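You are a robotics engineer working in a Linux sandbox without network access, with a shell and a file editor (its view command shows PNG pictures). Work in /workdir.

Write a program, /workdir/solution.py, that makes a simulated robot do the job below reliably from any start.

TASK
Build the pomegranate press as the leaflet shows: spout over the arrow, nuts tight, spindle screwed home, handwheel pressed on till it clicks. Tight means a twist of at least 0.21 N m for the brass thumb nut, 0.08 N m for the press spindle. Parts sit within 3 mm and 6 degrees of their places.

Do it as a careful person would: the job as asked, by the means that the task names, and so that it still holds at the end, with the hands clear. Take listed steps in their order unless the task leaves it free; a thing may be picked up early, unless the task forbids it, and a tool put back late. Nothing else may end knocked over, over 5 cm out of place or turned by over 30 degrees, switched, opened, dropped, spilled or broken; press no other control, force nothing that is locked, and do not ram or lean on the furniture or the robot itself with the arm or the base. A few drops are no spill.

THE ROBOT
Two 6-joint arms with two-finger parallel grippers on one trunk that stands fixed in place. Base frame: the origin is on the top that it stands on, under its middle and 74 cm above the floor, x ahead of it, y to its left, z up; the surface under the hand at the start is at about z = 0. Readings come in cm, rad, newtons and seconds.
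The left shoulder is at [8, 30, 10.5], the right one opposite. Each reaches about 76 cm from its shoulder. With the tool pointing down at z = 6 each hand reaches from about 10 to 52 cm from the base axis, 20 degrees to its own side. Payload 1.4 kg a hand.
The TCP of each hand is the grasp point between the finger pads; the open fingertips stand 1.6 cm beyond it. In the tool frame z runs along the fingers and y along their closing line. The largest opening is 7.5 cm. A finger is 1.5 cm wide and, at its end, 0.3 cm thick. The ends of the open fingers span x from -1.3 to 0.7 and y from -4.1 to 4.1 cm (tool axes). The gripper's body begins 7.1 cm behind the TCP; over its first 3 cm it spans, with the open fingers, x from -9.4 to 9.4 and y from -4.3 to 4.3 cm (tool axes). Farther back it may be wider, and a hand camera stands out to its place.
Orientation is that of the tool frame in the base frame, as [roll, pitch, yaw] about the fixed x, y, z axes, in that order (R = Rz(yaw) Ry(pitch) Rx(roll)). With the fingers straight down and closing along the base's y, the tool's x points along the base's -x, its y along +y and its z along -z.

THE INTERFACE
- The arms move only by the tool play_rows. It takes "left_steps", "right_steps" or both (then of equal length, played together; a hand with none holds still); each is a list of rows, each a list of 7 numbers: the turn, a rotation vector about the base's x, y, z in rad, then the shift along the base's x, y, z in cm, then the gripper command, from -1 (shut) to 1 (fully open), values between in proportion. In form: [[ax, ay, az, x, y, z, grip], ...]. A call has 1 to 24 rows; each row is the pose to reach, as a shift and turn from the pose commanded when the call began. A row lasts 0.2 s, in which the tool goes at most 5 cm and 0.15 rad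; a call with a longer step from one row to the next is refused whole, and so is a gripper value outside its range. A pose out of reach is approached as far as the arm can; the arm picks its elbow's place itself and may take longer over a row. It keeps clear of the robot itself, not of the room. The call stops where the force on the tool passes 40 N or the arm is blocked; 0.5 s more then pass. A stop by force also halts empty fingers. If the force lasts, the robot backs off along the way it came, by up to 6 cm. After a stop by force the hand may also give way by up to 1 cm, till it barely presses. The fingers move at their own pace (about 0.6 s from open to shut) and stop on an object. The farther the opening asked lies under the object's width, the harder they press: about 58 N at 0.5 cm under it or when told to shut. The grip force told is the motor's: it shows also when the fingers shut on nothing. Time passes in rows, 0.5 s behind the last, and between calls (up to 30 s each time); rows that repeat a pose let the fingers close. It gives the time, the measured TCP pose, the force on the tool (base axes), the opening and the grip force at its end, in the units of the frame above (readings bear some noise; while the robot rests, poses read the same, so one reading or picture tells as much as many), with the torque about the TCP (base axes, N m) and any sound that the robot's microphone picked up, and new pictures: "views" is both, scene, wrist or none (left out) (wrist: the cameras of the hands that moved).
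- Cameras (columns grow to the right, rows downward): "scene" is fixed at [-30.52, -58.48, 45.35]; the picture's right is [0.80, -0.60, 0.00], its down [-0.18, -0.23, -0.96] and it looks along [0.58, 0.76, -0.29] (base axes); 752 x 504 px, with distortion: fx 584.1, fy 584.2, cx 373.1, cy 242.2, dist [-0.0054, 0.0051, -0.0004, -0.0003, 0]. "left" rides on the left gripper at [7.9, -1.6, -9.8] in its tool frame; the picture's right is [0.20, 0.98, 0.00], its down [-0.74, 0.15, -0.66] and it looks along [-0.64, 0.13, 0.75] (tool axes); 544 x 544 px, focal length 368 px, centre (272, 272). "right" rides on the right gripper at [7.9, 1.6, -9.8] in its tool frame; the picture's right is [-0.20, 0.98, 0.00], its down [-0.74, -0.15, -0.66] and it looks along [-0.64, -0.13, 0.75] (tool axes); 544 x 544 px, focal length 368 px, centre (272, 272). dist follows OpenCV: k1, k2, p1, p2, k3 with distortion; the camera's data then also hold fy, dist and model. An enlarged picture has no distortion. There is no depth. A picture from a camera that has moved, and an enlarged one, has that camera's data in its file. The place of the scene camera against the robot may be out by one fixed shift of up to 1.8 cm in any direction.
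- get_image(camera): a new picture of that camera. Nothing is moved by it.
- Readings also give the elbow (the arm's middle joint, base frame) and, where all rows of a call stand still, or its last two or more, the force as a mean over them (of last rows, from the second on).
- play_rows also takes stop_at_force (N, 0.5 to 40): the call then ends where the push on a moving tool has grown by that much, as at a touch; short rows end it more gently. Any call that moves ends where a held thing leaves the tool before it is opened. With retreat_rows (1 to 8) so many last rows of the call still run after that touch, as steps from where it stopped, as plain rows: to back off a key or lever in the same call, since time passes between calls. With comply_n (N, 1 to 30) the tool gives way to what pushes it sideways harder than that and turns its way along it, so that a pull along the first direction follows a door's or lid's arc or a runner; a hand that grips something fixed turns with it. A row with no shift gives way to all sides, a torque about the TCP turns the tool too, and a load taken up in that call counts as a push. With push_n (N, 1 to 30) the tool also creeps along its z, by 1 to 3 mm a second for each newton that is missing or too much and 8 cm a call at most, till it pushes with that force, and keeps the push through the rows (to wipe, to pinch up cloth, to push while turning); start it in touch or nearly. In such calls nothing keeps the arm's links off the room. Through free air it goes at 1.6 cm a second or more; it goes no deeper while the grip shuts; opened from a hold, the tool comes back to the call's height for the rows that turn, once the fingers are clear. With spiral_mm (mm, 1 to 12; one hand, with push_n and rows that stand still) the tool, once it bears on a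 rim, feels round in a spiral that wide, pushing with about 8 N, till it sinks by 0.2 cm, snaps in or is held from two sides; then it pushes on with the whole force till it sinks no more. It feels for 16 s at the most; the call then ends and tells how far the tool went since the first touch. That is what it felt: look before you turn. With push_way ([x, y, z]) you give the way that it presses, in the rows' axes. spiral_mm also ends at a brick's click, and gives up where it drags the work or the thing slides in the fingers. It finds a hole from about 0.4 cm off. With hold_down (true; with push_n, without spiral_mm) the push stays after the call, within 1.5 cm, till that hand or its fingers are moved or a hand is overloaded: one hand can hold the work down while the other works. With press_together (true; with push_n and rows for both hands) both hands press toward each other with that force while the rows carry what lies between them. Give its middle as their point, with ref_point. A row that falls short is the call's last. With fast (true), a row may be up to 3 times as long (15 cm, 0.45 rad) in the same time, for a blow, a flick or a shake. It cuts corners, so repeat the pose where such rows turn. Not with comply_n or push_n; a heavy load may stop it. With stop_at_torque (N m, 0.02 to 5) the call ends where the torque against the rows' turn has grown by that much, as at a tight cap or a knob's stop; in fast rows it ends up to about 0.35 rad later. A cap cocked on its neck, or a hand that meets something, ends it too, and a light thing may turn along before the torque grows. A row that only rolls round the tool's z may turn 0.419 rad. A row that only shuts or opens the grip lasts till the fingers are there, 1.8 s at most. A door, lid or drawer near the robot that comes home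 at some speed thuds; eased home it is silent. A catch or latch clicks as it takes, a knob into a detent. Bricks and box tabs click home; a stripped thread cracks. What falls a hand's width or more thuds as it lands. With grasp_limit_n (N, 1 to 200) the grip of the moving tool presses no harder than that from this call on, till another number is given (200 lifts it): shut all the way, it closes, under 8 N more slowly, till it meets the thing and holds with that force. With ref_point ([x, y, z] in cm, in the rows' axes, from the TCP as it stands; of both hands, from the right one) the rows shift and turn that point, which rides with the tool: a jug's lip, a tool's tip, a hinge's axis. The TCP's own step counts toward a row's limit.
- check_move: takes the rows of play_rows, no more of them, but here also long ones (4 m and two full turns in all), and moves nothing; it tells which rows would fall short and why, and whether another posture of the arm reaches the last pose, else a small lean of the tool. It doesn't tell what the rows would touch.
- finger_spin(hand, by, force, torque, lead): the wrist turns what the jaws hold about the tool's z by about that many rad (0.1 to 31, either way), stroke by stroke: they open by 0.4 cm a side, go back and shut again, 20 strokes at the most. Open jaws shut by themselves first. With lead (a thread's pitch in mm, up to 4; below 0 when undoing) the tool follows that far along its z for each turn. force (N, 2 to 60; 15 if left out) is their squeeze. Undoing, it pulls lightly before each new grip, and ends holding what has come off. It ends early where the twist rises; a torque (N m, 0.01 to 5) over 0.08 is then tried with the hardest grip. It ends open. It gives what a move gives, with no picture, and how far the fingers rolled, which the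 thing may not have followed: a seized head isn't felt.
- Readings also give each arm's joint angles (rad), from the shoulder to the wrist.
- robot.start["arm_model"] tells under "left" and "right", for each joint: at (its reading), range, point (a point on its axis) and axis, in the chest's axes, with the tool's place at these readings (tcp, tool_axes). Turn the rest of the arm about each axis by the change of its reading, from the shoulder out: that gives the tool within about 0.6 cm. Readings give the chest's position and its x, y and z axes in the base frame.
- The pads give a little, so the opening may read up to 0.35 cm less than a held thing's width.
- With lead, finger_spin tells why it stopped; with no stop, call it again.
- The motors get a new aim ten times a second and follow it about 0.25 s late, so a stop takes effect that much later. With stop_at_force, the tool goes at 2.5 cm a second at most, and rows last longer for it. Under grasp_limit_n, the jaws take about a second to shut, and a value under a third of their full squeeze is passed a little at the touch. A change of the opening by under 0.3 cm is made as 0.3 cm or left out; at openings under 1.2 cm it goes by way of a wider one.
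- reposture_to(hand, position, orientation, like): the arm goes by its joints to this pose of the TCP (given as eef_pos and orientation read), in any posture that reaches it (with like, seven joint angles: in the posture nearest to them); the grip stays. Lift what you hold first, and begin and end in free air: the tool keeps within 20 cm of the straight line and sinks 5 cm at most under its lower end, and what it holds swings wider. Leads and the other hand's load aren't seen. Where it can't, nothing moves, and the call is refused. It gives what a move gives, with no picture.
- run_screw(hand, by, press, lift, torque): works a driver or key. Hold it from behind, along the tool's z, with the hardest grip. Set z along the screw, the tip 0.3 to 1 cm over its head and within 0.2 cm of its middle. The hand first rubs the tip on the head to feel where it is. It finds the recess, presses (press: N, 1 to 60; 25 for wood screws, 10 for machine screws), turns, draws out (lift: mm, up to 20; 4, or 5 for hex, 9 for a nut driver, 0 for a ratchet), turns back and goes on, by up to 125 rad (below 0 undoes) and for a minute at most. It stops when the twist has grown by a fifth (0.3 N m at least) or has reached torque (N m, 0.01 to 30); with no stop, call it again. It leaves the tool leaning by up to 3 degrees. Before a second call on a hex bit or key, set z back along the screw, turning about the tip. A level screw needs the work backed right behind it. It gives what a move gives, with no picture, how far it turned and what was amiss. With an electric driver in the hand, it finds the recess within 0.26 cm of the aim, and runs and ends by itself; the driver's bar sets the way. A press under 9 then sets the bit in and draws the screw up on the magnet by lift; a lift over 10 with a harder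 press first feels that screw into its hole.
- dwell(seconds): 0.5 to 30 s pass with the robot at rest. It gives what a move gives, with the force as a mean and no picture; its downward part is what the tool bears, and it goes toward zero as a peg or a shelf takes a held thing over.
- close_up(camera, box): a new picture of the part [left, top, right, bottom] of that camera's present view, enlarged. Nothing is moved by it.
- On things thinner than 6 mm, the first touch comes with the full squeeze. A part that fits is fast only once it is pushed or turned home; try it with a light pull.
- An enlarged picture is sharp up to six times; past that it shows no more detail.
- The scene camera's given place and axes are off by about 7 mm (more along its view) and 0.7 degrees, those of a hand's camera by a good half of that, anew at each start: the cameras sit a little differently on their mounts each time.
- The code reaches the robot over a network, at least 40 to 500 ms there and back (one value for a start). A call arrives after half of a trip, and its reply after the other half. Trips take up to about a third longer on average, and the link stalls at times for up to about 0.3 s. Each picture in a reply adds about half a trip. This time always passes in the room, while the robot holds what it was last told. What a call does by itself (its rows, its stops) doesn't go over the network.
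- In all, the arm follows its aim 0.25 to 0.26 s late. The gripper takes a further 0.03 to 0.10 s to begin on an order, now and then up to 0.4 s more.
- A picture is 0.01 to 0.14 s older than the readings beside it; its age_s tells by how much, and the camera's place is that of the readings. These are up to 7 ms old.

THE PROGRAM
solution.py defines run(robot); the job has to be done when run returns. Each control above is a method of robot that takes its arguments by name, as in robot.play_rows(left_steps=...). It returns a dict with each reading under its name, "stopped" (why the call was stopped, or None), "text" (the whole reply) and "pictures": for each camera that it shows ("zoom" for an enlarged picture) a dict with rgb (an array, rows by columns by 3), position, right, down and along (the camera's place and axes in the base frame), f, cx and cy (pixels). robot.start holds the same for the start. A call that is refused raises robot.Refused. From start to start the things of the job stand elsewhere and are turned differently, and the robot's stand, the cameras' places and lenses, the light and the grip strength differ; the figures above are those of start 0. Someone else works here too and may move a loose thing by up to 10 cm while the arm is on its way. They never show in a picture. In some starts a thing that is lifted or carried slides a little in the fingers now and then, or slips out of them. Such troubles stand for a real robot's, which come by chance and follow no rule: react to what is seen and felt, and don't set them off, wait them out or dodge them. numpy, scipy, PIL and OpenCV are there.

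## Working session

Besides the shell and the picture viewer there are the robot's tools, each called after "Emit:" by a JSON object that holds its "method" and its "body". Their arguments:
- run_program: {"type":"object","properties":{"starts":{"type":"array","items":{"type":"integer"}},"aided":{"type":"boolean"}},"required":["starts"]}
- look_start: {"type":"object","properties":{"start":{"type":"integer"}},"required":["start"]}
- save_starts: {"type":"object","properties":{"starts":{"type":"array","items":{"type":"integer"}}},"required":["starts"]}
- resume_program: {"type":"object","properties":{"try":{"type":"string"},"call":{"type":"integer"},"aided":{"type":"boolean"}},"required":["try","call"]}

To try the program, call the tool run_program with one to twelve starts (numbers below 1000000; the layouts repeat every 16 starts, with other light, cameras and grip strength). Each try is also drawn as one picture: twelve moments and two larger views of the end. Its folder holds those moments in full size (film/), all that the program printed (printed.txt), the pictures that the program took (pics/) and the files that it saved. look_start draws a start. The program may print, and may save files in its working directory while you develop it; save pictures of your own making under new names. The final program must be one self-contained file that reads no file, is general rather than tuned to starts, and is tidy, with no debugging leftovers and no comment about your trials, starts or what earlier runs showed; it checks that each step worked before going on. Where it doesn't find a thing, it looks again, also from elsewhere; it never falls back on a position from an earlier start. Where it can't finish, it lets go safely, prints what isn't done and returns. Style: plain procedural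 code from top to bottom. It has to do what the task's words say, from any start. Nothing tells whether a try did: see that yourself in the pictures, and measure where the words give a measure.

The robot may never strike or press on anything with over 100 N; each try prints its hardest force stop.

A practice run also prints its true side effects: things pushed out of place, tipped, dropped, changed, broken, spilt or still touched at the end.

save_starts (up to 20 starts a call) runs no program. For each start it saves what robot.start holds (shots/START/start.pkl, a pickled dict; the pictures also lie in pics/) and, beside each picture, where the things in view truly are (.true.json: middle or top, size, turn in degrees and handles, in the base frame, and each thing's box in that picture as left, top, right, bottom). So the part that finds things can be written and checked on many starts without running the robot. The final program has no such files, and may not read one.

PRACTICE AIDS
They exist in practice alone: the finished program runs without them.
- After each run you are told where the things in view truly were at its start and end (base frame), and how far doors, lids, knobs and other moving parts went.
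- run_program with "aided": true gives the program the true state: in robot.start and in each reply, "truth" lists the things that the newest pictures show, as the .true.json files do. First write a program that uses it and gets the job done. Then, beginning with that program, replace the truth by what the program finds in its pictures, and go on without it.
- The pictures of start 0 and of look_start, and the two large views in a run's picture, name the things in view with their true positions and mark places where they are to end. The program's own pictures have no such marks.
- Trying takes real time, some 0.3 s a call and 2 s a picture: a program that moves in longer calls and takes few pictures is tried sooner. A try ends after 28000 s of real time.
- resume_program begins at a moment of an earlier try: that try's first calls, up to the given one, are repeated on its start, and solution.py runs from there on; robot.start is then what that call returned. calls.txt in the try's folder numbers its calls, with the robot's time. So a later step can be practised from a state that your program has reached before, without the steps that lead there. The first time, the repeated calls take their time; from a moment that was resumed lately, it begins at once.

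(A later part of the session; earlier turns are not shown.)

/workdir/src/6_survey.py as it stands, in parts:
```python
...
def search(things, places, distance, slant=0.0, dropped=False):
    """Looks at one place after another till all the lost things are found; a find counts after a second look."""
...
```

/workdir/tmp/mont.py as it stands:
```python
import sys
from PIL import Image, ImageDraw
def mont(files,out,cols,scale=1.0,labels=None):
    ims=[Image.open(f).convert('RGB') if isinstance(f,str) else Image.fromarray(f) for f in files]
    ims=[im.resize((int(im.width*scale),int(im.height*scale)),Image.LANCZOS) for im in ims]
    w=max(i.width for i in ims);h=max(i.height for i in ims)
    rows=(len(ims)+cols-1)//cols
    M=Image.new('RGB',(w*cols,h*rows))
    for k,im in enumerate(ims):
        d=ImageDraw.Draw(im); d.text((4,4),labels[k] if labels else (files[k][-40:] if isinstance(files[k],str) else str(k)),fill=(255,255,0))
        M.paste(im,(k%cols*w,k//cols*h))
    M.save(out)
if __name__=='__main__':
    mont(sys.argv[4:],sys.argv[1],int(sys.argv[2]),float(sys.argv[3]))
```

Emit:
{"method": "run_program", "body": {"starts": [67,69,72,79,80,81,84,86,88,91], "aided": true}}

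```text
start 67: the program ran to its end; ended at 2403 s after 1202 calls; force stops 0; side effects: none; picture: runs/029_start67/film.png
truly, at the start (base frame, cm): juice pan middle [27.6, 52.3, 1.1], turned -110.0 degrees; basket floor middle [45.0, 48.5, 0.9], turned -90.0 degrees; oak stave middle [17.4, 12.1, 4.3], turned -110.0 degrees; oak stave middle [15.8, 7.9, 4.3], turned -110.0 degrees; oak stave middle [14.3, 3.6, 4.3], turned -110.0 degrees; oak stave middle [12.7, -0.6, 4.3], turned -110.0 degrees; oak stave middle [21.9, 10.4, 4.3], turned -110.0 degrees; oak stave middle [20.3, 6.2, 4.3], turned -110.0 degrees; oak stave middle [18.8, 2.0, 4.3], turned -110.0 degrees; oak stave middle [17.3, -2.2, 4.3], turned -110.0 degrees; basket hoop middle [33.8, 8.0, 0.9], turned -83.0 degrees; pressing plunger middle [45.9, 61.8, 4.2], turned -114.0 degrees; crossbar middle [46.8, 28.4, 0.8], turned -95.0 degrees; washer middle [41.1, -3.0, 2.7], turned -90.0 degrees; washer middle [41.1, -7.0, 2.7], turned -90.0 degrees; brass thumb nut middle [30.8, -12.5, 1.0], turned -115.0 degrees
truly, at the end (base frame, cm): juice pan middle [28.7, 28.0, 5.1], turned -89.0 degrees; basket floor middle [29.9, 28.0, 5.3], turned -133.0 degrees; oak stave middle [26.9, 24.8, 8.5], turned -42.0 degrees; oak stave middle [34.3, 28.2, 8.6], turned -88.0 degrees; oak stave middle [33.1, 25.1, 8.6], turned 47.0 degrees; oak stave middle [26.7, 31.0, 8.5], turned 46.0 degrees; oak stave middle [29.7, 32.4, 8.6], turned 2.0 degrees; oak stave middle [25.5, 27.9, 8.5], turned -88.0 degrees; oak stave middle [32.9, 31.2, 8.6], turned -42.0 degrees; oak stave middle [30.1, 23.6, 8.6], turned 2.0 degrees; basket hoop middle [29.9, 27.9, 11.8], turned -34.0 degrees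; pressing plunger middle [30.0, 28.0, 10.4], turned -156.0 degrees; crossbar middle [30.0, 28.1, 16.8], turned 90.0 degrees; washer middle [29.9, 37.2, 17.7], turned -46.0 degrees; washer middle [30.0, 18.8, 17.7], turned -84.0 degrees; brass thumb nut middle [30.0, 37.2, 18.9], turned -79.0 degrees
The press is built.
troubles ['93: the arm was stopped on its way', '336: the stave is not where it was', '350: the stave is not where it was', '435: the stave is not where it was']
calls 1202 cpu 339

start 69: the program ran to its end; ended at 2025 s after 1180 calls; force stops 0; side effects: none; picture: runs/029_start69/film.png
truly, at the start (base frame, cm): juice pan middle [27.1, 48.7, 1.1], turned -90.0 degrees; basket floor middle [43.5, 48.0, 0.9], turned -87.0 degrees; oak stave middle [14.2, 11.6, 4.3], turned -81.0 degrees; oak stave middle [14.9, 7.1, 4.3], turned -81.0 degrees; oak stave middle [15.6, 2.7, 4.3], turned -81.0 degrees; oak stave middle [16.4, -1.8, 4.3], turned -81.0 degrees; oak stave middle [18.9, 12.3, 4.3], turned -81.0 degrees; oak stave middle [19.6, 7.9, 4.3], turned -81.0 degrees; oak stave middle [20.4, 3.5, 4.3], turned -81.0 degrees; oak stave middle [21.1, -1.0, 4.3], turned -81.0 degrees; basket hoop middle [41.6, 6.4, 0.9], turned -88.0 degrees; pressing plunger middle [41.5, 62.2, 4.2], turned 0.0 degrees; crossbar middle [42.0, 26.9, 0.8], turned -83.0 degrees; washer middle [48.5, -8.3, 2.7], turned -82.0 degrees; brass thumb nut middle [45.9, 22.6, 1.0], turned 169.0 degrees; brass thumb nut middle [17.8, -10.9, 1.0], turned -102.0 degrees
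truly, at the end (base frame, cm): juice pan middle [28.2, 28.8, 5.1], turned -97.0 degrees; basket floor middle [29.5, 28.7, 5.3], turned -140.0 degrees; oak stave middle [29.1, 24.3, 8.6], turned -5.0 degrees; oak stave middle [32.3, 25.3, 8.6], turned 40.0 degrees; oak stave middle [25.1, 29.1, 8.5], turned -95.0 degrees; oak stave middle [33.9, 28.3, 8.6], turned -95.0 degrees; oak stave middle [26.6, 32.0, 8.5], turned 40.0 degrees; oak stave middle [29.8, 33.0, 8.6], turned -5.0 degrees; basket hoop middle [29.5, 28.7, 11.8], turned -17.0 degrees; pressing plunger middle [29.5, 28.7, 10.4], turned -52.0 degrees; crossbar middle [13.9, 55.8, 0.8], turned -179.0 degrees; brass thumb nut middle [45.9, 22.6, 1.0], turned 169.0 degrees; handwheel middle [32.1, 47.9, 1.2], turned 56.0 degrees; carbon brush middle [28.7, -37.9, 2.0], turned -90.0 degrees; carbon brush middle [28.7, -33.1, 2.0], turned -90.0 degrees; rubber mount middle [22.5, -37.6, 0.7], turned -90.0 degrees
Stopped, as the bar does not go into its place. Not done: 1 x bar, 2 x washer, 2 x nut, 1 x spindle, 1 x wheel.
troubles ['586: the bar does not go into its place', '668: the bar does not go into its place', '741: the bar does not go into its place', '829: the bar does not go into its place', '908: the bar does not go into its place', '1006: the bar does not go into its place', '1089: the bar does not go into its place', '1163: the bar does not go into its place']
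calls 1180 cpu 309

start 72: the program ran to its end; ended at 3068 s after 1649 calls; force stops 1, the hardest at 40 N; side effects: none; picture: runs/029_start72/film.png
truly, at the start (base frame, cm): juice pan middle [4.2, 64.0, 1.1], turned 158.0 degrees; basket floor middle [38.9, 72.8, 0.9], turned -92.0 degrees; oak stave middle [14.8, 30.3, 4.3], turned -83.0 degrees; oak stave middle [15.3, 25.9, 4.3], turned -83.0 degrees; oak stave middle [15.8, 21.4, 4.3], turned -83.0 degrees; oak stave middle [19.5, 30.9, 4.3], turned -83.0 degrees; oak stave middle [20.1, 26.4, 4.3], turned -83.0 degrees; oak stave middle [20.6, 22.0, 4.3], turned -83.0 degrees; oak stave middle [21.1, 17.5, 4.3], turned -83.0 degrees; basket hoop middle [33.4, 34.4, 0.9], turned -89.0 degrees; pressing plunger middle [38.0, 87.4, 4.2], turned -30.0 degrees; crossbar middle [39.9, 54.0, 0.8], turned -86.0 degrees; washer middle [36.1, 22.0, 2.7], turned -90.0 degrees; washer middle [36.1, 18.0, 2.7], turned -90.0 degrees; brass thumb nut middle [36.0, 54.7, 1.0], turned -41.0 degrees; brass thumb nut middle [34.5, 12.5, 1.0], turned -37.0 degrees
truly, at the end (base frame, cm): juice pan middle [23.3, 53.1, 5.1], turned -88.0 degrees; basket floor middle [24.5, 53.0, 5.3], turned 4.0 degrees; oak stave middle [27.9, 50.1, 8.5], turned -131.0 degrees; oak stave middle [21.2, 55.9, 8.6], turned 49.0 degrees; oak stave middle [24.8, 48.6, 8.5], turned 4.0 degrees; oak stave middle [24.2, 57.4, 8.6], turned 4.0 degrees; oak stave middle [20.1, 52.7, 8.6], turned -86.0 degrees; oak stave middle [28.9, 53.3, 8.6], turned 94.0 degrees; oak stave middle [21.6, 49.7, 8.6], turned -41.0 degrees; basket hoop middle [24.5, 52.9, 11.8], turned -29.0 degrees; pressing plunger middle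 [24.4, 52.9, 10.4], turned -42.0 degrees; crossbar middle [27.4, 52.7, 15.6], turned -105.0 degrees; washer middle [36.1, 22.0, 2.7], turned -90.0 degrees; washer middle [36.1, 18.0, 2.7], turned -90.0 degrees; brass thumb nut middle [35.6, 54.6, 1.0], turned -43.0 degrees; brass thumb nut middle [34.5, 12.5, 1.0], turned -37.0 degrees
Stopped, as the bar is not to be found. Not done: 1 x bar, 2 x washer, 2 x nut, 1 x spindle, 1 x wheel.
troubles ['201: the arm was stopped on its way  ', '209: the arm was stopped on its way  ', '215: the arm was stopped on its way  ', '223: the arm was stopped on its way  ', '231: the arm was stopped on its way  ', '239: the arm was stopped on its way  ', '1164: the bar does not go into its place', '1285: the bar does not go into its place']
calls 1649 cpu 827

start 79: the program ran to its end; ended at 2173 s after 1079 calls; force stops 0; side effects: none; picture: runs/029_start79/film.png
truly, at the start (base frame, cm): juice pan middle [11.4, 51.0, 1.1], turned -109.0 degrees; basket floor middle [38.8, 46.8, 0.9], turned -89.0 degrees; oak stave middle [23.2, 8.6, 4.3], turned -100.0 degrees; oak stave middle [22.4, 4.2, 4.3], turned -100.0 degrees; oak stave middle [21.6, -0.3, 4.3], turned -100.0 degrees; oak stave middle [20.8, -4.7, 4.3], turned -100.0 degrees; oak stave middle [27.9, 7.8, 4.3], turned -100.0 degrees; oak stave middle [27.1, 3.3, 4.3], turned -100.0 degrees; oak stave middle [26.3, -1.1, 4.3], turned -100.0 degrees; oak stave middle [25.5, -5.5, 4.3], turned -100.0 degrees; basket hoop middle [40.0, 8.0, 0.9], turned -88.0 degrees; pressing plunger middle [30.7, 60.2, 4.2], turned -51.0 degrees; crossbar middle [44.4, 27.6, 0.8], turned 77.0 degrees; washer middle [42.3, -4.4, 2.7], turned -71.0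 degrees; washer middle [43.6, -8.2, 2.7], turned -71.0 degrees; brass thumb nut middle [46.9, 15.0, 1.0], turned 103.0 degrees
truly, at the end (base frame, cm): juice pan middle [28.8, 28.0, 5.1], turned -92.0 degrees; basket floor middle [30.1, 28.0, 5.3], turned -45.0 degrees; oak stave middle [34.5, 28.0, 8.6], turned -90.0 degrees; oak stave middle [33.1, 24.9, 8.5], turned 46.0 degrees; oak stave middle [27.0, 31.1, 8.6], turned 46.0 degrees; oak stave middle [30.1, 32.4, 8.6], turned 0.0 degrees; oak stave middle [25.7, 28.1, 8.6], turned -90.0 degrees; oak stave middle [33.2, 31.1, 8.6], turned -45.0 degrees; oak stave middle [30.1, 23.6, 8.5], turned 0.0 degrees; oak stave middle [27.0, 24.9, 8.5], turned -45.0 degrees; basket hoop middle [30.0, 28.0, 11.8], turned -72.0 degrees; pressing plunger middle [30.1, 28.0, 10.4], turned -95.0 degrees; crossbar middle [30.0, 27.9, 16.8], turned 90.0 degrees; washer middle [30.0, 37.2, 17.7], turned -52.0 degrees; washer middle [30.0, 18.8, 17.7], turned -165.0 degrees; brass thumb nut middle [30.0, 18.8, 18.9], turned 107.0 degrees
The press is built.
troubles []
calls 1079 cpu 280

start 80: the program ran to its end; ended at 2503 s after 1133 calls; force stops 0; side effects: none; picture: runs/029_start80/film.png
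truly, at the start (base frame, cm): juice pan middle [11.7, 54.2, 1.1], turned -34.0 degrees; basket floor middle [43.6, 48.6, 0.9], turned -101.0 degrees; oak stave middle [23.0, 10.9, 4.3], turned -101.0 degrees; oak stave middle [22.2, 6.4, 4.3], turned -101.0 degrees; oak stave middle [21.3, 2.0, 4.3], turned -101.0 degrees; oak stave middle [20.4, -2.4, 4.3], turned -101.0 degrees; oak stave middle [27.7, 9.9, 4.3], turned -101.0 degrees; oak stave middle [26.9, 5.5, 4.3], turned -101.0 degrees; oak stave middle [26.0, 1.1, 4.3], turned -101.0 degrees; oak stave middle [25.1, -3.3, 4.3], turned -101.0 degrees; basket hoop middle [39.8, 9.2, 0.9], turned -86.0 degrees; pressing plunger middle [38.9, 62.1, 4.2], turned -79.0 degrees; crossbar middle [42.6, 28.2, 0.8], turned -90.0 degrees; washer middle [41.1, -3.0, 2.7], turned -90.0 degrees; washer middle [41.1, -7.0, 2.7], turned -90.0 degrees; brass thumb nut middle [14.5, 3.8, 1.0], turned -57.0 degrees
truly, at the end (base frame, cm): juice pan middle [28.8, 27.9, 5.1], turned -91.0 degrees; basket floor middle [30.0, 28.0, 5.3], turned -45.0 degrees; basket hoop middle [30.0, 28.0, 11.8], turned -51.0 degrees; pressing plunger middle [30.1, 28.2, 10.4], turned -138.0 degrees; crossbar middle [30.0, 28.1, 16.8], turned -90.0 degrees; washer middle [29.9, 18.8, 17.7], turned -100.0 degrees; brass thumb nut middle [30.0, 37.2, 18.9], turned 145.0 degrees; brass thumb nut middle [30.0, 18.8, 18.9], turned 164.0 degrees; press spindle middle [30.0, 28.1, 18.1], turned -162.0 degrees; handwheel middle [30.0, 28.1, 22.0], turned 62.0 degrees; press frame middle [30.0, 28.0, 9.8], turned -90.0 degrees; carbon brush middle [28.7, -37.9, 2.0], turned -90.0 degrees; carbon brush middle [28.7, -33.1, 2.0], turned -90.0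 degrees; rubber mount middle [22.5, -37.6, 0.7], turned -90.0 degrees; brush stand middle [28.7, -35.5, 1.0], turned -90.0 degrees; rubber mount middle [22.5, -32.4, 0.7], turned -90.0 degrees
The press is built.
troubles []
calls 1133 cpu 248

start 81: the program ran to its end; ended at 2069 s after 1094 calls; force stops 1, the hardest at 40 N; side effects: none; picture: runs/029_start81/film.png
truly, at the start (base frame, cm): juice pan middle [12.2, 46.5, 1.1], turned -4.0 degrees; basket floor middle [44.6, 48.5, 0.9], turned -86.0 degrees; oak stave middle [15.7, 9.0, 4.3], turned -96.0 degrees; oak stave middle [15.3, 4.5, 4.3], turned -96.0 degrees; oak stave middle [14.8, 0.1, 4.3], turned -96.0 degrees; oak stave middle [14.3, -4.4, 4.3], turned -96.0 degrees; oak stave middle [20.5, 8.5, 4.3], turned -96.0 degrees; oak stave middle [20.0, 4.0, 4.3], turned -96.0 degrees; oak stave middle [19.6, -0.4, 4.3], turned -96.0 degrees; oak stave middle [19.1, -4.9, 4.3], turned -96.0 degrees; basket hoop middle [44.2, 8.1, 0.9], turned -98.0 degrees; pressing plunger middle [32.2, 58.3, 4.2], turned -77.0 degrees; crossbar middle [44.2, 29.5, 0.8], turned -99.0 degrees; washer middle [37.1, -2.9, 2.7], turned -96.0 degrees; washer middle [36.7, -6.9, 2.7], turned -96.0 degrees; brass thumb nut middle [17.2, 15.7, 1.0], turned -51.0 degrees
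truly, at the end (base frame, cm): juice pan middle [28.9, 28.0, 5.1], turned -90.0 degrees; basket floor middle [30.1, 27.9, 5.3], turned 135.0 degrees; basket hoop middle [30.0, 27.9, 11.8], turned 112.0 degrees; pressing plunger middle [30.1, 28.0, 10.4], turned -137.0 degrees; crossbar middle [30.1, 28.1, 16.8], turned -90.0 degrees; washer middle [29.9, 37.2, 17.7], turned -47.0 degrees; brass thumb nut middle [30.0, 37.2, 18.9], turned -56.0 degrees; brass thumb nut middle [30.0, 18.8, 18.9], turned 105.0 degrees; press spindle middle [30.1, 28.1, 18.2], turned -147.0 degrees; handwheel middle [30.1, 28.1, 22.0], turned 113.0 degrees; carbon brush middle [28.7, -37.9, 2.0], turned -90.0 degrees; carbon brush middle [28.7, -33.1, 2.0], turned -90.0 degrees; press frame middle [30.0, 28.0, 9.8], turned -90.0 degrees; rubber mount middle [22.5, -37.6, 0.7], turned -90.0 degrees; brush stand middle [28.7, -35.5, 1.0], turned -90.0 degrees; rubber mount middle [22.5, -32.4, 0.7], turned -90.0 degrees
The press is built.
troubles ['118: the floor is not where it was', '1071: the wheel has not clicked  ']
calls 1094 cpu 275

start 84: the program ran to its end; ended at 2458 s after 1277 calls; force stops 1, the hardest at 40 N; side effects: none; picture: runs/029_start84/film.png
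truly, at the start (base frame, cm): juice pan middle [21.3, 49.5, 1.1], turned -80.0 degrees; basket floor middle [43.8, 47.6, 0.9], turned -102.0 degrees; oak stave middle [20.6, 8.5, 4.3], turned -111.0 degrees; oak stave middle [19.0, 4.3, 4.3], turned -111.0 degrees; oak stave middle [17.4, 0.1, 4.3], turned -111.0 degrees; oak stave middle [15.7, -4.1, 4.3], turned -111.0 degrees; oak stave middle [25.1, 6.8, 4.3], turned -111.0 degrees; oak stave middle [23.5, 2.6, 4.3], turned -111.0 degrees; oak stave middle [21.8, -1.6, 4.3], turned -111.0 degrees; oak stave middle [20.2, -5.8, 4.3], turned -111.0 degrees; basket hoop middle [39.3, 9.6, 0.9], turned -90.0 degrees; pressing plunger middle [39.1, 61.3, 4.2], turned -105.0 degrees; crossbar middle [42.3, 27.8, 0.8], turned -85.0 degrees; washer middle [38.5, -3.0, 2.7], turned -79.0 degrees; washer middle [39.3, -6.9, 2.7], turned -79.0 degrees; brass thumb nut middle [59.1, 1.3, 1.0], turned -140.0 degrees
truly, at the end (base frame, cm): juice pan middle [28.8, 27.9, 5.1], turned -91.0 degrees; basket floor middle [30.1, 27.9, 5.3], turned 1.0 degrees; oak stave middle [25.7, 27.8, 8.6], turned -89.0 degrees; oak stave middle [33.2, 24.8, 8.5], turned 46.0 degrees; oak stave middle [26.9, 30.9, 8.6], turned 45.0 degrees; oak stave middle [30.0, 32.3, 8.6], turned 1.0 degrees; oak stave middle [33.1, 31.0, 8.6], turned -44.0 degrees; oak stave middle [27.0, 24.7, 8.6], turned -44.0 degrees; oak stave middle [30.1, 23.5, 8.5], turned 1.0 degrees; basket hoop middle [30.1, 27.9, 11.8], turned -78.0 degrees; pressing plunger middle [30.0, 27.9, 10.4], turned -150.0 degrees; crossbar middle [30.1, 28.1, 16.8], turned -90.0 degrees; washer middle [30.0, 37.2, 17.7], turned -50.0 degrees; washer middle [30.0, 18.8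, 17.7], turned -80.0 degrees; brass thumb nut middle [30.0, 18.8, 18.9], turned -120.0 degrees; brass thumb nut middle [30.0, 37.2, 18.9], turned 73.0 degrees
The press is built.
troubles []
calls 1277 cpu 289

start 86: the program ran to its end; ended at 2149 s after 1114 calls; force stops 0; side effects: none; picture: runs/029_start86/film.png
truly, at the start (base frame, cm): juice pan middle [19.8, 50.5, 1.1], turned -84.0 degrees; basket floor middle [43.1, 48.8, 0.9], turned -72.0 degrees; oak stave middle [14.9, 11.3, 4.3], turned -82.0 degrees; oak stave middle [15.6, 6.9, 4.3], turned -82.0 degrees; oak stave middle [16.2, 2.4, 4.3], turned -82.0 degrees; oak stave middle [16.9, -2.0, 4.3], turned -82.0 degrees; oak stave middle [19.7, 12.0, 4.3], turned -82.0 degrees; oak stave middle [20.3, 7.6, 4.3], turned -82.0 degrees; oak stave middle [21.0, 3.1, 4.3], turned -82.0 degrees; oak stave middle [21.6, -1.4, 4.3], turned -82.0 degrees; basket hoop middle [43.0, 7.9, 0.9], turned -82.0 degrees; pressing plunger middle [34.7, 62.2, 4.2], turned -82.0 degrees; crossbar middle [43.3, 28.1, 0.8], turned -80.0 degrees; washer middle [40.5, -5.2, 2.7], turned -89.0 degrees; washer middle [40.5, -9.2, 2.7], turned -89.0 degrees; brass thumb nut middle [41.6, 5.6, 1.0], turned 89.0 degrees
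truly, at the end (base frame, cm): basket hoop middle [29.9, 28.0, 11.8], turned -4.0 degrees; crossbar middle [30.0, 28.1, 16.8], turned 90.0 degrees; washer middle [30.0, 37.2, 17.7], turned -46.0 degrees; washer middle [29.9, 18.8, 17.7], turned -60.0 degrees; brass thumb nut middle [30.0, 37.2, 18.9], turned 114.0 degrees; brass thumb nut middle [30.0, 18.8, 18.9], turned -31.0 degrees; press spindle middle [30.0, 28.1, 18.2], turned 151.0 degrees; handwheel middle [30.0, 28.1, 22.0], turned 106.0 degrees; carbon brush middle [28.7, -37.9, 2.0], turned -90.0 degrees; press frame middle [30.0, 28.0, 9.8], turned -90.0 degrees; carbon brush middle [28.7, -33.1, 2.0], turned -90.0 degrees; rubber mount middle [22.5, -37.6, 0.7], turned -90.0 degrees; brush stand middle [28.7, -35.5, 1.0], turned -90.0 degrees; rubber mount middle [22.5, -32.4, 0.7], turned -90.0 degrees; blender chassis middle [29.0, -52.0, 6.5], turned -90.0 degrees; capacitor middle [28.7, -26.5, 1.6], turned -90.0 degrees
The press is built.
troubles ['585: the nut is not where it was']
calls 1114 cpu 234

start 88: the program ran to its end; ended at 3301 s after 1794 calls; force stops 0; side effects: none; picture: runs/029_start88/film.png
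truly, at the start (base frame, cm): juice pan middle [4.2, 64.0, 1.1], turned 158.0 degrees; basket floor middle [38.9, 72.8, 0.9], turned -92.0 degrees; oak stave middle [14.8, 30.3, 4.3], turned -83.0 degrees; oak stave middle [15.3, 25.9, 4.3], turned -83.0 degrees; oak stave middle [15.8, 21.4, 4.3], turned -83.0 degrees; oak stave middle [16.3, 16.9, 4.3], turned -83.0 degrees; oak stave middle [19.5, 30.9, 4.3], turned -83.0 degrees; oak stave middle [20.1, 26.4, 4.3], turned -83.0 degrees; oak stave middle [20.6, 22.0, 4.3], turned -83.0 degrees; oak stave middle [21.1, 17.5, 4.3], turned -83.0 degrees; basket hoop middle [33.4, 34.4, 0.9], turned -89.0 degrees; pressing plunger middle [38.0, 87.4, 4.2], turned -30.0 degrees; crossbar middle [39.9, 54.0, 0.8], turned -86.0 degrees; washer middle [36.1, 22.0, 2.7], turned -90.0 degrees; washer middle [36.1, 18.0, 2.7], turned -90.0 degrees; brass thumb nut middle [36.0, 54.7, 1.0], turned -41.0 degrees
truly, at the end (base frame, cm): juice pan middle [23.5, 53.2, 5.1], turned -89.0 degrees; basket floor middle [24.8, 53.3, 5.3], turned -88.0 degrees; oak stave middle [21.5, 56.3, 8.6], turned 47.0 degrees; oak stave middle [24.9, 48.9, 8.5], turned 2.0 degrees; oak stave middle [24.6, 57.7, 8.6], turned 2.0 degrees; oak stave middle [20.4, 53.1, 8.6], turned 92.0 degrees; oak stave middle [29.2, 53.5, 8.6], turned 92.0 degrees; oak stave middle [27.7, 56.5, 8.6], turned -43.0 degrees; oak stave middle [21.8, 50.0, 8.5], turned -43.0 degrees; basket hoop middle [24.8, 53.3, 11.8], turned -1.0 degrees; pressing plunger middle [24.8, 53.4, 10.4], turned -33.0 degrees; crossbar middle [24.7, 53.3, 16.8], turned -88.0 degrees; washer middle [24.3, 62.4, 17.7], turned -6.0 degrees; washer middle [25.0, 44.0, 17.7],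 turned -36.0 degrees; brass thumb nut middle [24.3, 62.4, 18.9], turned -158.0 degrees; brass thumb nut middle [25.0, 44.0, 18.9], turned 60.0 degrees
The press is built.
troubles ['157: the plunger is not where it was', '369: the stave does not go into its place', '479: the arm was stopped on its way']
calls 1794 cpu 482

start 91: the program ran to its end; ended at 2626 s after 1199 calls; force stops 1, the hardest at 40 N; side effects: none; picture: runs/029_start91/film.png
truly, at the start (base frame, cm): juice pan middle [16.6, 48.3, 1.1], turned -87.0 degrees; basket floor middle [45.0, 49.9, 0.9], turned -87.0 degrees; oak stave middle [21.0, 7.6, 4.3], turned -79.0 degrees; oak stave middle [21.8, 3.1, 4.3], turned -79.0 degrees; oak stave middle [22.6, -1.3, 4.3], turned -79.0 degrees; oak stave middle [23.4, -5.7, 4.3], turned -79.0 degrees; oak stave middle [25.7, 8.4, 4.3], turned -79.0 degrees; oak stave middle [26.5, 4.0, 4.3], turned -79.0 degrees; oak stave middle [27.3, -0.4, 4.3], turned -79.0 degrees; oak stave middle [28.1, -4.8, 4.3], turned -79.0 degrees; basket hoop middle [37.4, 9.0, 0.9], turned -90.0 degrees; pressing plunger middle [40.6, 62.4, 4.2], turned -83.0 degrees; crossbar middle [45.0, 29.0, 0.8], turned -79.0 degrees; washer middle [44.2, -4.2, 2.7], turned -103.0 degrees; washer middle [43.3, -8.1, 2.7], turned -103.0 degrees; brass thumb nut middle [48.4, 9.4, 1.0], turned -95.0 degrees
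truly, at the end (base frame, cm): juice pan middle [28.8, 28.0, 5.1], turned -92.0 degrees; basket floor middle [30.0, 28.1, 5.3], turned -134.0 degrees; oak stave middle [25.6, 28.0, 8.5], turned -89.0 degrees; oak stave middle [29.9, 32.5, 8.6], turned 1.0 degrees; basket hoop middle [30.1, 28.1, 11.8], turned -116.0 degrees; pressing plunger middle [30.1, 28.2, 10.4], turned -127.0 degrees; crossbar middle [30.1, 28.1, 16.8], turned 90.0 degrees; washer middle [30.0, 37.2, 17.7], turned -46.0 degrees; brass thumb nut middle [30.0, 18.8, 18.9], turned -88.0 degrees; brass thumb nut middle [30.0, 37.2, 18.9], turned 147.0 degrees; press spindle middle [30.1, 28.1, 18.2], turned -163.0 degrees; handwheel middle [30.1, 28.1, 22.0], turned -172.0 degrees; carbon brush middle [28.7, -37.9, 2.0], turned -90.0 degrees; carbon brush middle [28.7, -33.1, 2.0], turned -90.0 degrees; press frame middle [30.0, 28.0, 9.8], turned -90.0 degrees; rubber mount middle [22.5, -37.6, 0.7], turned -90.0 degrees
The press is built.
troubles ['918: something keeps the hand from the spindle  ', '1177: the wheel has not clicked  ']
calls 1199 cpu 286
```

```bash
cd /workdir; cat > tmp/N <<'EOF'
#!/bin/bash
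grep -vE "settle|fits|DUMP|SAYS stop|SAYS every|guard every" /workdir/runs/$1/notes.txt | awk -F: -v a=$2 -v b=$3 '$1>=a && $1<=b' | cut -c1-${4:-180}
EOF
chmod +x tmp/N; grep RESULT runs/029_start69/notes.txt | cut -c1-170; tmp/N 029_start69 535 590
```

```text
114: RESULT pan [-0.08  0.11 -1.89] [ 0.06 -0.07  0.02] T[28.8, 28.0, 5.1] y-92.0 t0 
146: RESULT floor [0.06 0.11 0.17] [0.09 0.06 0.04] T[30.0, 28.0, 5.3] y-135.0 t0 
216: RESULT stave [0.47 0.21 0.43] [-0.03  0.06 -0.04] T[25.7, 28.0, 8.6] y-90.0 t0 T[30.0, 28.0, 5.3] y-135.0 t0
246: RESULT stave [-0.25  0.27 -0.26] [ 0.01 -0.02 -0.07] T[34.4, 28.0, 8.6] y-91.0 t0 T[30.0, 28.0, 5.3] y-135.0 t0
280: RESULT stave [0.06 0.56 0.43] [-0.03  0.02 -0.11] T[33.1, 24.9, 8.6] y46.0 t0 T[30.0, 28.0, 5.3] y-135.0 t0
311: RESULT stave [ 0.3   0.33 -0.18] [-0.06 -0.02 -0.02] T[33.1, 31.1, 8.6] y-45.0 t0 T[30.0, 28.0, 5.3] y-135.0 t0
342: RESULT stave [ 0.08 -0.48 -0.47] [-0.02 -0.02 -0.04] T[26.9, 31.1, 8.6] y45.0 t0 T[30.1, 28.0, 5.3] y-135.0 t0
370: RESULT stave [ 0.23 -0.27 -0.47] [ 0.01 -0.03 -0.05] T[27.0, 24.8, 8.6] y-45.0 t0 T[30.1, 28.0, 5.3] y-135.0 t0
397: RESULT stave [-0.58  0.99  0.08] [-0.13 -0.05 -0.02] T[30.1, 23.6, 8.6] y0.0 t0 T[30.1, 28.0, 5.3] y-135.0 t0
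424: RESULT stave [ 0.63 -0.7   0.21] [-0.06  0.02  0.  ] T[33.2, 31.1, 8.6] y-45.0 t0 T[30.1, 28.0, 5.3] y-135.0 t0
460: RESULT hoop [-0.25  0.47 -0.  ] [-0.07 -0.02  0.01] T[30.1, 28.0, 11.8] y-12.0 t0 T[30.1, 28.0, 5.3] y-135.0 t0
499: RESULT plunger [ 0.26 -0.56 -0.  ] [-0.    0.07 -0.03] T[30.1, 28.1, 10.4] y-47.0 t0 T[30.1, 28.0, 5.3] y-135.0 t0
535: line up [ 2.36  5.79 -1.61] [-0.03  0.49 -0.55] T[29.5, 28.1, 20.0] y-93.0 t11
540: line up [ 0.82 -0.09 -0.21] [0.06 0.29 0.09] T[29.6, 28.2, 20.5] y-92.0 t13
545: line up [-0.03 -0.1   0.44] [0.04 0.15 0.14] T[29.7, 28.2, 20.6] y-92.0 t13
546: sink 0.10 [-13.78   0.26   0.93] [-0.02 -0.06  0.97] T[29.9, 28.1, 20.5] y-90.0 t13 F[0.1, -0.2, 0.7] M[0.17, 0.55, -0.03] w3.46
548: feel 0.35 [-14.66  -0.07   1.5 ] [ 0.11 -0.03  4.25] T[29.9, 28.2, 20.7] y-90.0 t14
554: line up [2.07 8.83 1.87] [-0.06 -0.08  0.14] T[29.9, 28.2, 20.8] y-90.0 t14
559: line up [ 0.38 -0.08 -0.34] [0.01 0.23 0.03] T[29.6, 28.1, 20.4] y-92.0 t13
564: line up [ 0.72 -0.02 -0.59] [-0.01  0.23  0.07] T[29.6, 28.1, 20.5] y-92.0 t13
565: sink 0.10 [-15.69   0.28   0.41] [-0.17 -0.21  0.45] T[30.1, 28.0, 19.9] y-89.0 t12 F[-1.8, 0.6, 1.1] M[0.21, 0.5, 0.0] w3.46
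567: feel 0.50 [-15.5   0.6   0.2] [-0.25  0.12  3.41] T[29.8, 28.0, 20.0] y-90.0 t15
573: line up [ 3.02  5.08 -0.27] [-0.24  0.35 -0.09] T[29.6, 28.0, 20.4] y-92.0 t16
578: line up [ 0.8   0.19 -0.18] [-0.11  0.42  0.1 ] T[29.4, 28.0, 20.5] y-92.0 t17
583: line up [ 0.17 -0.18  0.41] [-0.    0.12  0.3 ] T[29.6, 28.2, 20.8] y-91.0 t19
584: sink 0.10 [-17.55   0.03   0.53] [-0.01 -0.    0.54] T[29.9, 28.1, 20.1] y-90.0 t17 F[-2.3, -3.0, 3.7] M[0.15, 0.1, 0.24] w3.37
586: feel 0.50 [-17.58   0.12  -0.39] [-0.13  0.16  3.41] T[29.7, 28.1, 20.1] y-91.0 t17
586: TROUBLE the bar does not go into its place T[29.7, 28.1, 20.1] y-91.0 t17 
```

```bash
cd /workdir && tmp/N 029_start69 499 534; grep -E "plan|TROUBLE|sink|feel" runs/029_start69/notes.txt | awk -F: '$1>586 && $1<910' | cut -c1-150 | head -40; for s in 67 79 80 81 84 86 88 91; do grep -E "plan bar" -A0 runs/029_start$s/notes.txt | cut -c1-100; done
```

```text
499: RESULT plunger [ 0.26 -0.56 -0.  ] [-0.    0.07 -0.03] T[30.1, 28.1, 10.4] y-47.0 t0 T[30.1, 28.0, 5.3] y-135.0 t0
499: plan bar 0 6.59 1.27 grasp [ 0.   -0.    0.   -0.08  0.    1.85] False
500: SAYS left hand would fall short row 13, 14, 15, 16, 17 (row 13: joint 4 at its end (1 is at the shoulder); short by 1.5 cm and 0.14 rad; no clear posture reaches the last pose
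500: guard left hand would fall short: row 13, 14, 15, 16, 17 (row 13: joint 4 at its end (1 is at the shoulder); short by 1.5 cm and 0.14 rad; no clear posture 
510: before grip [-0.    0.   -0.   -0.07 -0.08  0.02]
513: in hand [-0.01 -0.    0.   -0.1   0.   -0.1 ] 3.37
519: line up [ 0.38  0.09 -0.2 ] [-0.06  0.15 -0.14] T[29.7, 28.0, 21.4] y-90.0 t15
524: line up [ 0.46 -0.22 -0.09] [ 0.07  0.03 -0.06] T[29.8, 28.1, 20.6] y-90.0 t13
525: sink 0.10 [-11.5    0.    -0.02] [ 0.01 -0.08  0.02] T[29.9, 28.1, 19.7] y-90.0 t12 F[0.6, 1.1, -0.2] M[-0.05, 0.09, -0.07] w3.37
526: sink 0.30 [-8.97 -0.16 -0.21] [ 0.02 -0.13  2.24] T[30.0, 28.1, 19.2] y-90.0 t10 F[-2.7, 1.2, 15.8] M[0.32, 0.29, -0.11] w3.37
528: feel 0.25 [-9.77 -0.08  0.  ] [-0.02 -0.12  2.23] T[30.0, 28.1, 19.1] y-90.0 t9
529: sink 0.50 [-8.63  0.02 -0.09] [ 0.01 -0.17  2.01] T[30.0, 28.1, 19.0] y-90.0 t9 F[-2.5, 1.5, 16.5] M[0.26, 0.43, -0.11] w3.4
611: sink 0.20 [-0.23 -0.12  0.25] [-0.15 -0.02  0.18] T[14.1, 55.6, 0.8] y-133.0 t1 F[0.2, -2.6, 4.9] M[-0.17, 0.35, 0.11] w3.37
614: plan bar 0 6.37 1.03 grasp [ 0.   -0.    0.   -0.08  0.    1.85] False
641: sink 0.10 [-13.04   0.53   0.11] [-0.12 -0.23  0.9 ] T[30.1, 28.0, 20.6] y-90.0 t14 F[-1.0, 1.4, 6.7] M[-0.07, 0.11, 0.01] w3.37
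643: feel 0.25 [-12.9    0.32   0.62] [-0.17 -0.1   3.81] T[30.0, 27.8, 20.6] y-90.0 t13
651: sink 0.10 [-13.39   0.64   0.06] [-0.26  0.03  0.88] T[29.8, 27.9, 20.6] y-90.0 t14 F[-3.3, -0.6, 3.4] M[0.31, -0.1, 0.04] w3.37
653: feel 0.35 [-13.71   0.43   0.62] [-0.2  -0.17  3.78] T[30.0, 27.8, 20.6] y-89.0 t14
658: sink 0.10 [-13.41   0.41  -0.25] [-0.11 -0.14  0.86] T[29.9, 28.0, 20.6] y-90.0 t14 F[-2.0, 3.8, 4.0] M[-0.16, 0.04, -0.13] w3.37
660: feel 0.50 [-13.8   0.5   0.2] [-0.18 -0.23  3.78] T[30.0, 27.9, 20.6] y-90.0 t14
666: sink 0.10 [-13.51   0.64  -0.21] [-0.21 -0.14  0.9 ] T[30.0, 27.9, 20.6] y-90.0 t14 F[-2.7, 1.3, 5.7] M[0.11, -0.08, 0.09] w3.37
668: feel 0.50 [-13.33   0.77  -0.03] [-0.31 -0.05  3.79] T[30.0, 27.8, 20.6] y-90.0 t14
668: TROUBLE the bar does not go into its place T[30.0, 27.8, 20.6] y-90.0 t14 
679: sink 0.20 [-0.07 -0.12  0.03] [ 0.08 -0.11  0.27] T[13.9, 56.0, 0.9] y-43.0 t1 F[-0.4, 0.3, 2.2] M[0.2, 0.34, 0.0] w3.37
682: plan bar 0 6.38 1.04 grasp [ 0.   -0.    0.   -0.08  0.    1.85] False
710: sink 0.10 [-13.44   0.73  -0.17] [-0.25 -0.01  0.89] T[29.5, 28.4, 20.5] y-90.0 t14 F[-2.8, 2.9, 5.2] M[-0.24, -0.03, -0.1] w3.37
712: feel 0.25 [-14.17   0.48  -0.09] [-0.25 -0.05  3.79] T[29.5, 28.4, 20.5] y-90.0 t14
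719: sink 0.10 [-13.19   1.13  -0.25] [-0.17 -0.    0.85] T[29.4, 28.5, 20.5] y-90.0 t13 F[-1.0, 3.2, 6.6] M[-0.31, 0.04, -0.12] w3.37
721: feel 0.35 [-13.44   0.62   0.18] [-0.24 -0.03  3.79] T[29.5, 28.4, 20.5] y-90.0 t14
725: sink 0.10 [-13.78   1.06  -0.19] [-0.23 -0.05  0.87] T[29.5, 28.5, 20.5] y-90.0 t14 F[-0.7, 3.7, 6.7] M[-0.41, 0.05, -0.15] w3.37
727: feel 0.50 [-13.34   0.46  -0.19] [-0.12  0.1   3.73] T[29.3, 28.6, 20.5] y-90.0 t13
739: sink 0.10 [-13.95   0.8   -0.14] [-0.25 -0.07  0.92] T[29.5, 28.4, 20.5] y-90.0 t14 F[-5.8, 0.7, 3.3] M[-0.06, -0.04, 0.06] w3.37
741: feel 0.50 [-13.83   0.57   0.03] [-0.19 -0.05  3.78] T[29.5, 28.4, 20.5] y-90.0 t14
741: TROUBLE the bar does not go into its place T[29.5, 28.4, 20.5] y-90.0 t14 
756: sink 0.20 [ 0.03 -0.31  0.11] [0.21 0.   0.2 ] T[14.1, 56.0, 0.9] y-88.0 t1 F[0.1, -0.7, 2.7] M[0.29, 0.1, -0.01] w3.37
759: plan bar 0 6.46 1.12 grasp [ 0.   -0.    0.   -0.08  0.    1.85] False
792: sink 0.10 [-13.48   0.47  -0.29] [-0.14 -0.07  0.88] T[29.6, 28.5, 20.5] y-91.0 t14 F[-2.4, 2.2, 6.9] M[-0.35, 0.0, -0.1] w3.37
794: feel 0.25 [-13.74   0.2    0.49] [-0.08 -0.22  3.8 ] T[29.7, 28.5, 20.5] y-90.0 t14
804: sink 0.10 [-13.84   0.75  -0.01] [-0.21 -0.08  0.89] T[29.6, 28.4, 20.5] y-90.0 t14 F[-2.2, 3.8, 7.5] M[-0.33, -0.06, -0.13] w3.37
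806: feel 0.35 [-13.53   0.5   -0.  ] [-0.29  0.1   3.79] T[29.4, 28.3, 20.5] y-90.0 t13
815: sink 0.10 [-13.88   0.46  -0.02] [-0.17 -0.05  0.87] T[29.5, 28.5, 20.5] y-90.0 t14 F[-2.3, 1.6, 7.5] M[-0.27, 0.02, -0.15] w3.37
817: feel 0.50 [-14.58   0.26   1.23] [-0.13 -0.69  3.66] T[30.2, 28.6, 20.4] y-89.0 t15
827: sink 0.10 [-13.7    0.22   0.01] [-0.04 -0.02  0.88] T[29.5, 28.6, 20.5] y-90.0 t14 F[-5.0, 3.2, 5.5] M[-0.16, -0.06, -0.07] w3.37
829: feel 0.50 [-14.33   0.46   0.23] [-0.1  -0.48  3.76] T[30.0, 28.6, 20.4] y-90.0 t15
829: TROUBLE the bar does not go into its place T[30.0, 28.6, 20.4] y-90.0 t15 
839: sink 0.20 [ 0.42 -0.02  0.11] [0.01 0.1  0.25] T[14.2, 56.0, 0.8] y-178.0 t0 F[1.1, 0.2, 3.7] M[-0.16, 0.38, 0.02] w3.37
842: plan bar 0 6.28 0.94 grasp [ 0.   -0.    0.   -0.08  0.    1.85] False
879: sink 0.10 [-14.1    0.44  -0.21] [-0.2  -0.06  0.91] T[29.6, 28.3, 20.5] y-90.0 t14 F[-2.5, 3.8, 8.5] M[-0.31, 0.02, -0.1] w3.37
881: feel 0.25 [-14.01  -0.05   0.57] [-0.03 -0.08  3.8 ] T[29.6, 28.5, 20.5] y-90.0 t14
885: sink 0.10 [-14.16   0.5   -0.18] [-0.15 -0.    0.9 ] T[29.6, 28.4, 20.5] y-90.0 t14 F[-2.2, 4.5, 6.4] M[-0.42, -0.05, -0.16] w3.37
887: feel 0.35 [-13.38   0.03   0.14] [-0.15  0.21  3.75] T[29.3, 28.4, 20.5] y-90.0 t13
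894: sink 0.10 [-13.87   0.58  -0.07] [-0.05 -0.05  0.87] T[29.6, 28.5, 20.5] y-90.0 t14 F[-1.2, 3.2, 7.4] M[-0.45, -0.03, -0.14] w3.37
563: plan bar 0 6.45 1.35 grasp [ 0.   -0.    0.   -0.08  0.    1.85] False
461: plan bar 0 6.45 1.34 grasp [ 0.   -0.    0.   -0.08  0.    1.85] False
475: plan bar 0 6.34 1.22 grasp [ 0.   -0.    0.   -0.08  0.    1.85] False
486: plan bar 0 6.37 1.28 grasp [ 0.   -0.    0.   -0.08  0.    1.85] False
557: plan bar 0 6.57 1.36 grasp [ 0.   -0.    0.   -0.08  0.    1.85] False
485: plan bar 0 6.45 1.28 grasp [ 0.   -0.    0.   -0.08  0.    1.85] False
1115: plan bar 0 7.83 1.89 grasp [ 0.   -0.17  0.   -1.24  0.    1.82] False
437: plan bar 0 6.43 1.33 grasp [ 0.   -0.    0.   -0.08  0.    1.85] False
```

```bash
cd /workdir && ls runs/029_start69/v05[2-6]*.jpg | xargs -n1 basename | tr '\n' ' '; python tmp/mont.py tmp/m.png 4 0.46 $(ls runs/029_start69/v05[2-6]*.jpg | head -8)
```

```text
v0524.jpg v0535.jpg v0540.jpg v0545.jpg v0554.jpg v0559.jpg v0564.jpg 
```

View /workdir/tmp/m.png

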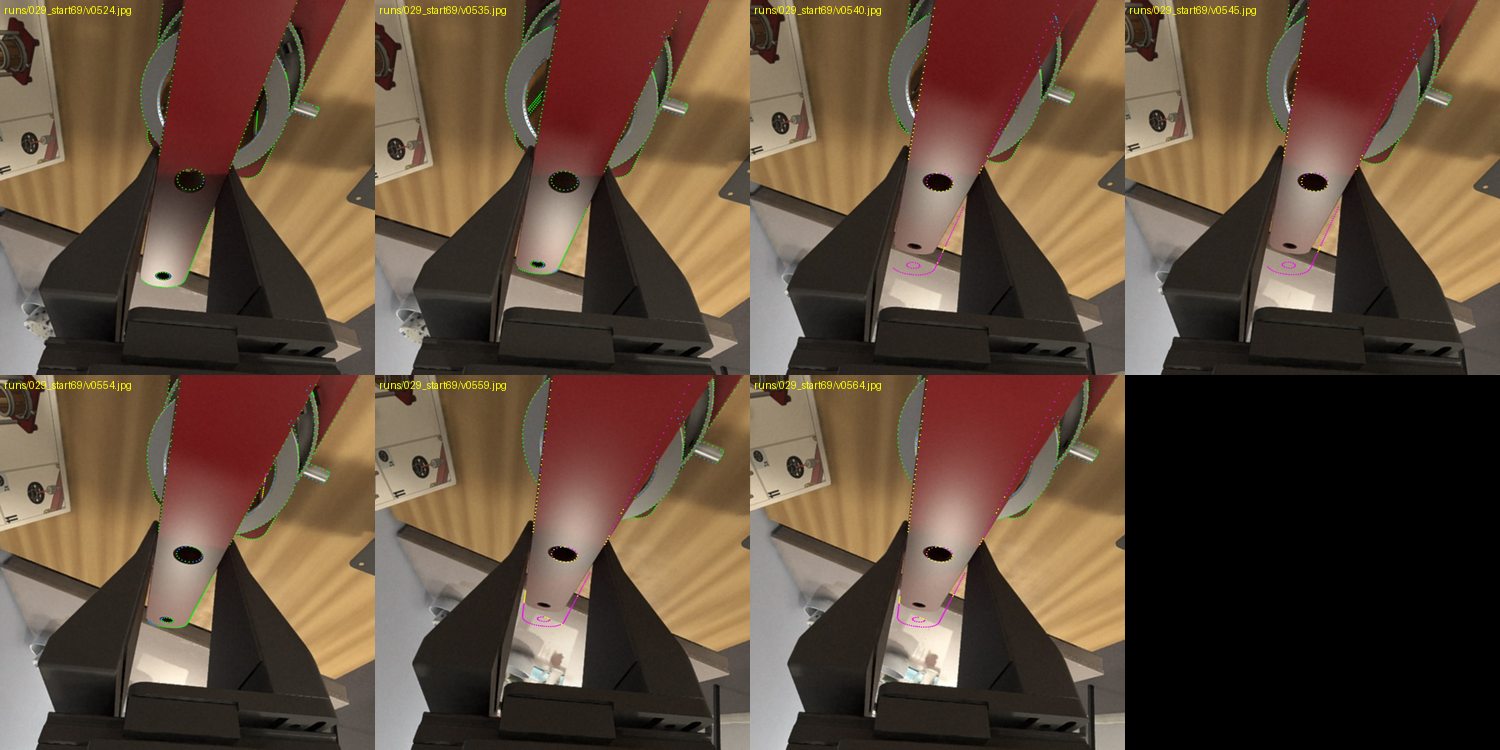

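```bash
cd /workdir && python - <<'EOF'
import glob,re
for f in sorted(glob.glob('runs/02[5-9]_*/notes.txt')):
    L=open(f).read().splitlines(); on=False; out=[]
    for l in L:
        if 'plan bar' in l and not out: on=True; out.append('s%s c%s'%tuple(l.split()[3:5]))
        elif on and ('RESULT' in l or 'TROUBLE' in l): out.append('OK' if 'RESULT' in l else 'FAIL'); break
        elif on and re.search(r': (sink|feel)',l):
            v=re.findall(r'\[([^\]]*)\]',l); a=v[0].split(); p=v[1].split(); F=re.search(r'F\[([^\]]*)\]',l)
            out.append('%s%.0f°/%.1f%s'%('f' if 'feel' in l else '',float(a[0]),float(p[2]),'/%sN'%F[1].split(', ')[2] if F else ''))
    if out: print(f[5:-10],' '.join(out[:9]+out[9:][-1:]))
EOF
tmp/N 029_start72 1120 1166 150 | grep -v "line up"; grep -n '"base"' -A5 src/2_parts.py | head -8
```

```text
027_start66 s0 c3.44 -1°/0.2/0.0N -0°/0.3/3.7N f-0°/0.3 -0°/0.2/8.1N -0°/0.1/-5.7N OK
027_start71 s0 c6.32 -6°/-0.2/-1.1N -1°/0.1/2.6N 0°/0.1/-5.3N OK
027_start73 s0 c3.31 -0°/-0.1/-1.1N -0°/0.2/0.7N f-0°/0.2 -0°/0.2/4.7N 0°/0.1/-6.5N OK
027_start74 s0 c5.32 1°/0.4/-0.8N f-0°/2.8 0°/-0.0/1.6N 0°/0.0/-8.5N OK
027_start76 s0 c6.52 -10°/0.0/-3.3N -3°/0.1/-0.9N -3°/0.1/-1.6N OK
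027_start77 s0 c5.36 5°/-0.1/-1.4N 1°/0.0/3.1N 1°/0.0/-6.1N OK
027_start78 s0 c5.70 6°/-0.1/-1.7N 1°/0.1/3.2N 0°/0.1/-5.7N OK
027_start79 s0 c6.40 -7°/-0.1/-5.0N -1°/0.1/0.3N 0°/0.1/-2.0N OK
029_start67 s0 c6.45 -7°/-0.1/-2.9N -1°/0.2/1.1N -0°/0.0/-6.0N OK
029_start69 s0 c6.59 -12°/0.0/-0.2N -9°/2.2/15.8N f-10°/2.2 -9°/2.0/16.5N -14°/1.0/0.7N f-15°/4.2 -16°/0.5/1.1N f-16°/3.4 FAIL
029_start72 s0 c4.79 1°/0.6/1.9N f1°/3.5 1°/0.6/1.1N f1°/3.4 1°/0.6/2.8N f1°/3.2 3°/2.4/11.0N f1°/1.7 FAIL
029_start79 s0 c6.45 -8°/-0.1/-1.0N -2°/0.3/1.0N f-1°/0.4 -1°/0.3/7.9N -1°/0.0/-2.2N OK
029_start80 s0 c6.34 -7°/-0.0/-1.6N -1°/0.1/1.9N -0°/0.1/-6.9N OK
029_start81 s0 c6.37 -6°/-0.0/0.2N -1°/0.1/3.2N -0°/0.0/-6.2N OK
029_start84 s0 c6.57 -10°/0.0/-1.0N -3°/0.1/2.0N -3°/0.0/-0.3N OK
029_start86 s0 c6.45 -8°/-0.1/-1.3N -2°/0.2/1.1N f-2°/0.2 -2°/0.1/5.5N -2°/0.1/0.6N OK
029_start88 s0 c7.83 -9°/0.7/4.9N f-9°/3.2 -0°/0.1/3.1N -0°/0.1/-7.2N OK
029_start91 s0 c6.43 -7°/0.0/-0.8N -2°/1.0/6.8N f-2°/1.0 -2°/1.0/12.5N -7°/-0.2/0.5N -3°/1.0/7.8N f-2°/1.1 -2°/0.9/11.7N OK
1130: sink 0.10 [0.65 1.09 0.09] [-0.11  0.12  0.59] T[24.8, 53.3, 20.2] y-89.0 t1 F[2.0, 0.7, 1.9] M[-0.1, 0.08, -0.08] w3.38
1132: feel 0.25 [0.55 0.92 0.14] [-0.1   0.14  3.46] T[24.8, 53.3, 20.2] y-89.0 t2
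1137: sink 0.10 [0.59 0.83 0.22] [-0.16  0.03  0.55] T[24.8, 53.3, 20.2] y-89.0 t2 F[3.6, -1.2, 1.1] M[-0.05, 0.09, -0.03] w3.38
1139: feel 0.35 [0.68 0.58 0.42] [-0.13  0.01  3.36] T[24.7, 53.2, 20.1] y-89.0 t2
1147: sink 0.10 [ 0.89  0.77 -0.03] [-0.15  0.09  0.58] T[24.8, 53.3, 20.2] y-89.0 t2 F[3.2, -1.1, 2.8] M[-0.03, 0.08, 0.05] w3.38
1149: feel 0.50 [0.82 0.25 0.13] [-0.08  0.05  3.23] T[24.8, 53.2, 20.0] y-89.0 t3
1150: sink 0.30 [ 2.91  2.89 -0.35] [-0.07  0.14  2.36] T[24.8, 53.1, 19.3] y-89.0 t8 F[-0.8, -5.5, 11.0] M[-0.45, 0.0, 0.07] w3.38
1152: feel 0.50 [ 0.99 -0.41  1.42] [-0.03 -0.2   1.72] T[24.5, 53.1, 18.6] y-87.0 t6
1153: sink 0.50 [2.36 2.1  1.13] [-0.16 -0.12  1.45] T[24.5, 53.1, 18.3] y-87.0 t6 F[1.3, -5.2, 9.0] M[-0.44, 0.03, 0.48] w3.38
1162: sink 0.10 [1.58 1.43 0.14] [-0.23  0.1   0.8 ] T[24.9, 53.3, 20.3] y-90.0 t1 F[-0.7, -1.3, 0.2] M[0.13, -0.02, -0.06] w3.38
1164: SAYS left hand out of reach, approached as far as the arm can row 4 (row 4: joint 6 at its end (1 is at the shoulder); short by 0.4 cm and 0.017
1164: feel 0.50 [ 0.31  1.13 -1.02] [-0.21  0.23  3.6 ] T[25.0, 53.3, 20.2] y-91.0 t1
1164: TROUBLE the bar does not go into its place T[25.0, 53.3, 20.2] y-91.0 t1 
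46:    "base": kind_of([slab(11, 7.5, 2, 2.8, 4, bevel=0.15), slab(10.6, 7.1, 1.8, 0, 3, edges="")] + [piece for at in POSTS for piece in (
47-        disc(1.1, 3.9, 5.2, at=at, edges=""), disc(0.75, 5.2, 16, at=at, edges="ts"),
48-        disc(0.4, 16, 19.6, at=at, edges="ts", bevel=0.1))]
49-                    + [slab(0.6, 0.3, 0.05, 4, 4.8, at=at @ shift(y=3.05), edges="") for at in SLOTS[1::2]], RED, 2, painted=1),
50-    "pan": kind_of([disc(7, 0, 2.15, hole=6.72, edges="tbsT"), disc(6.9, 0, 0.3, edges=""),
51-                    disc(0.55, 7, 9.4, at=shift(z=0.85) @ turn(0, np.pi / 2), edges="ts")]
```

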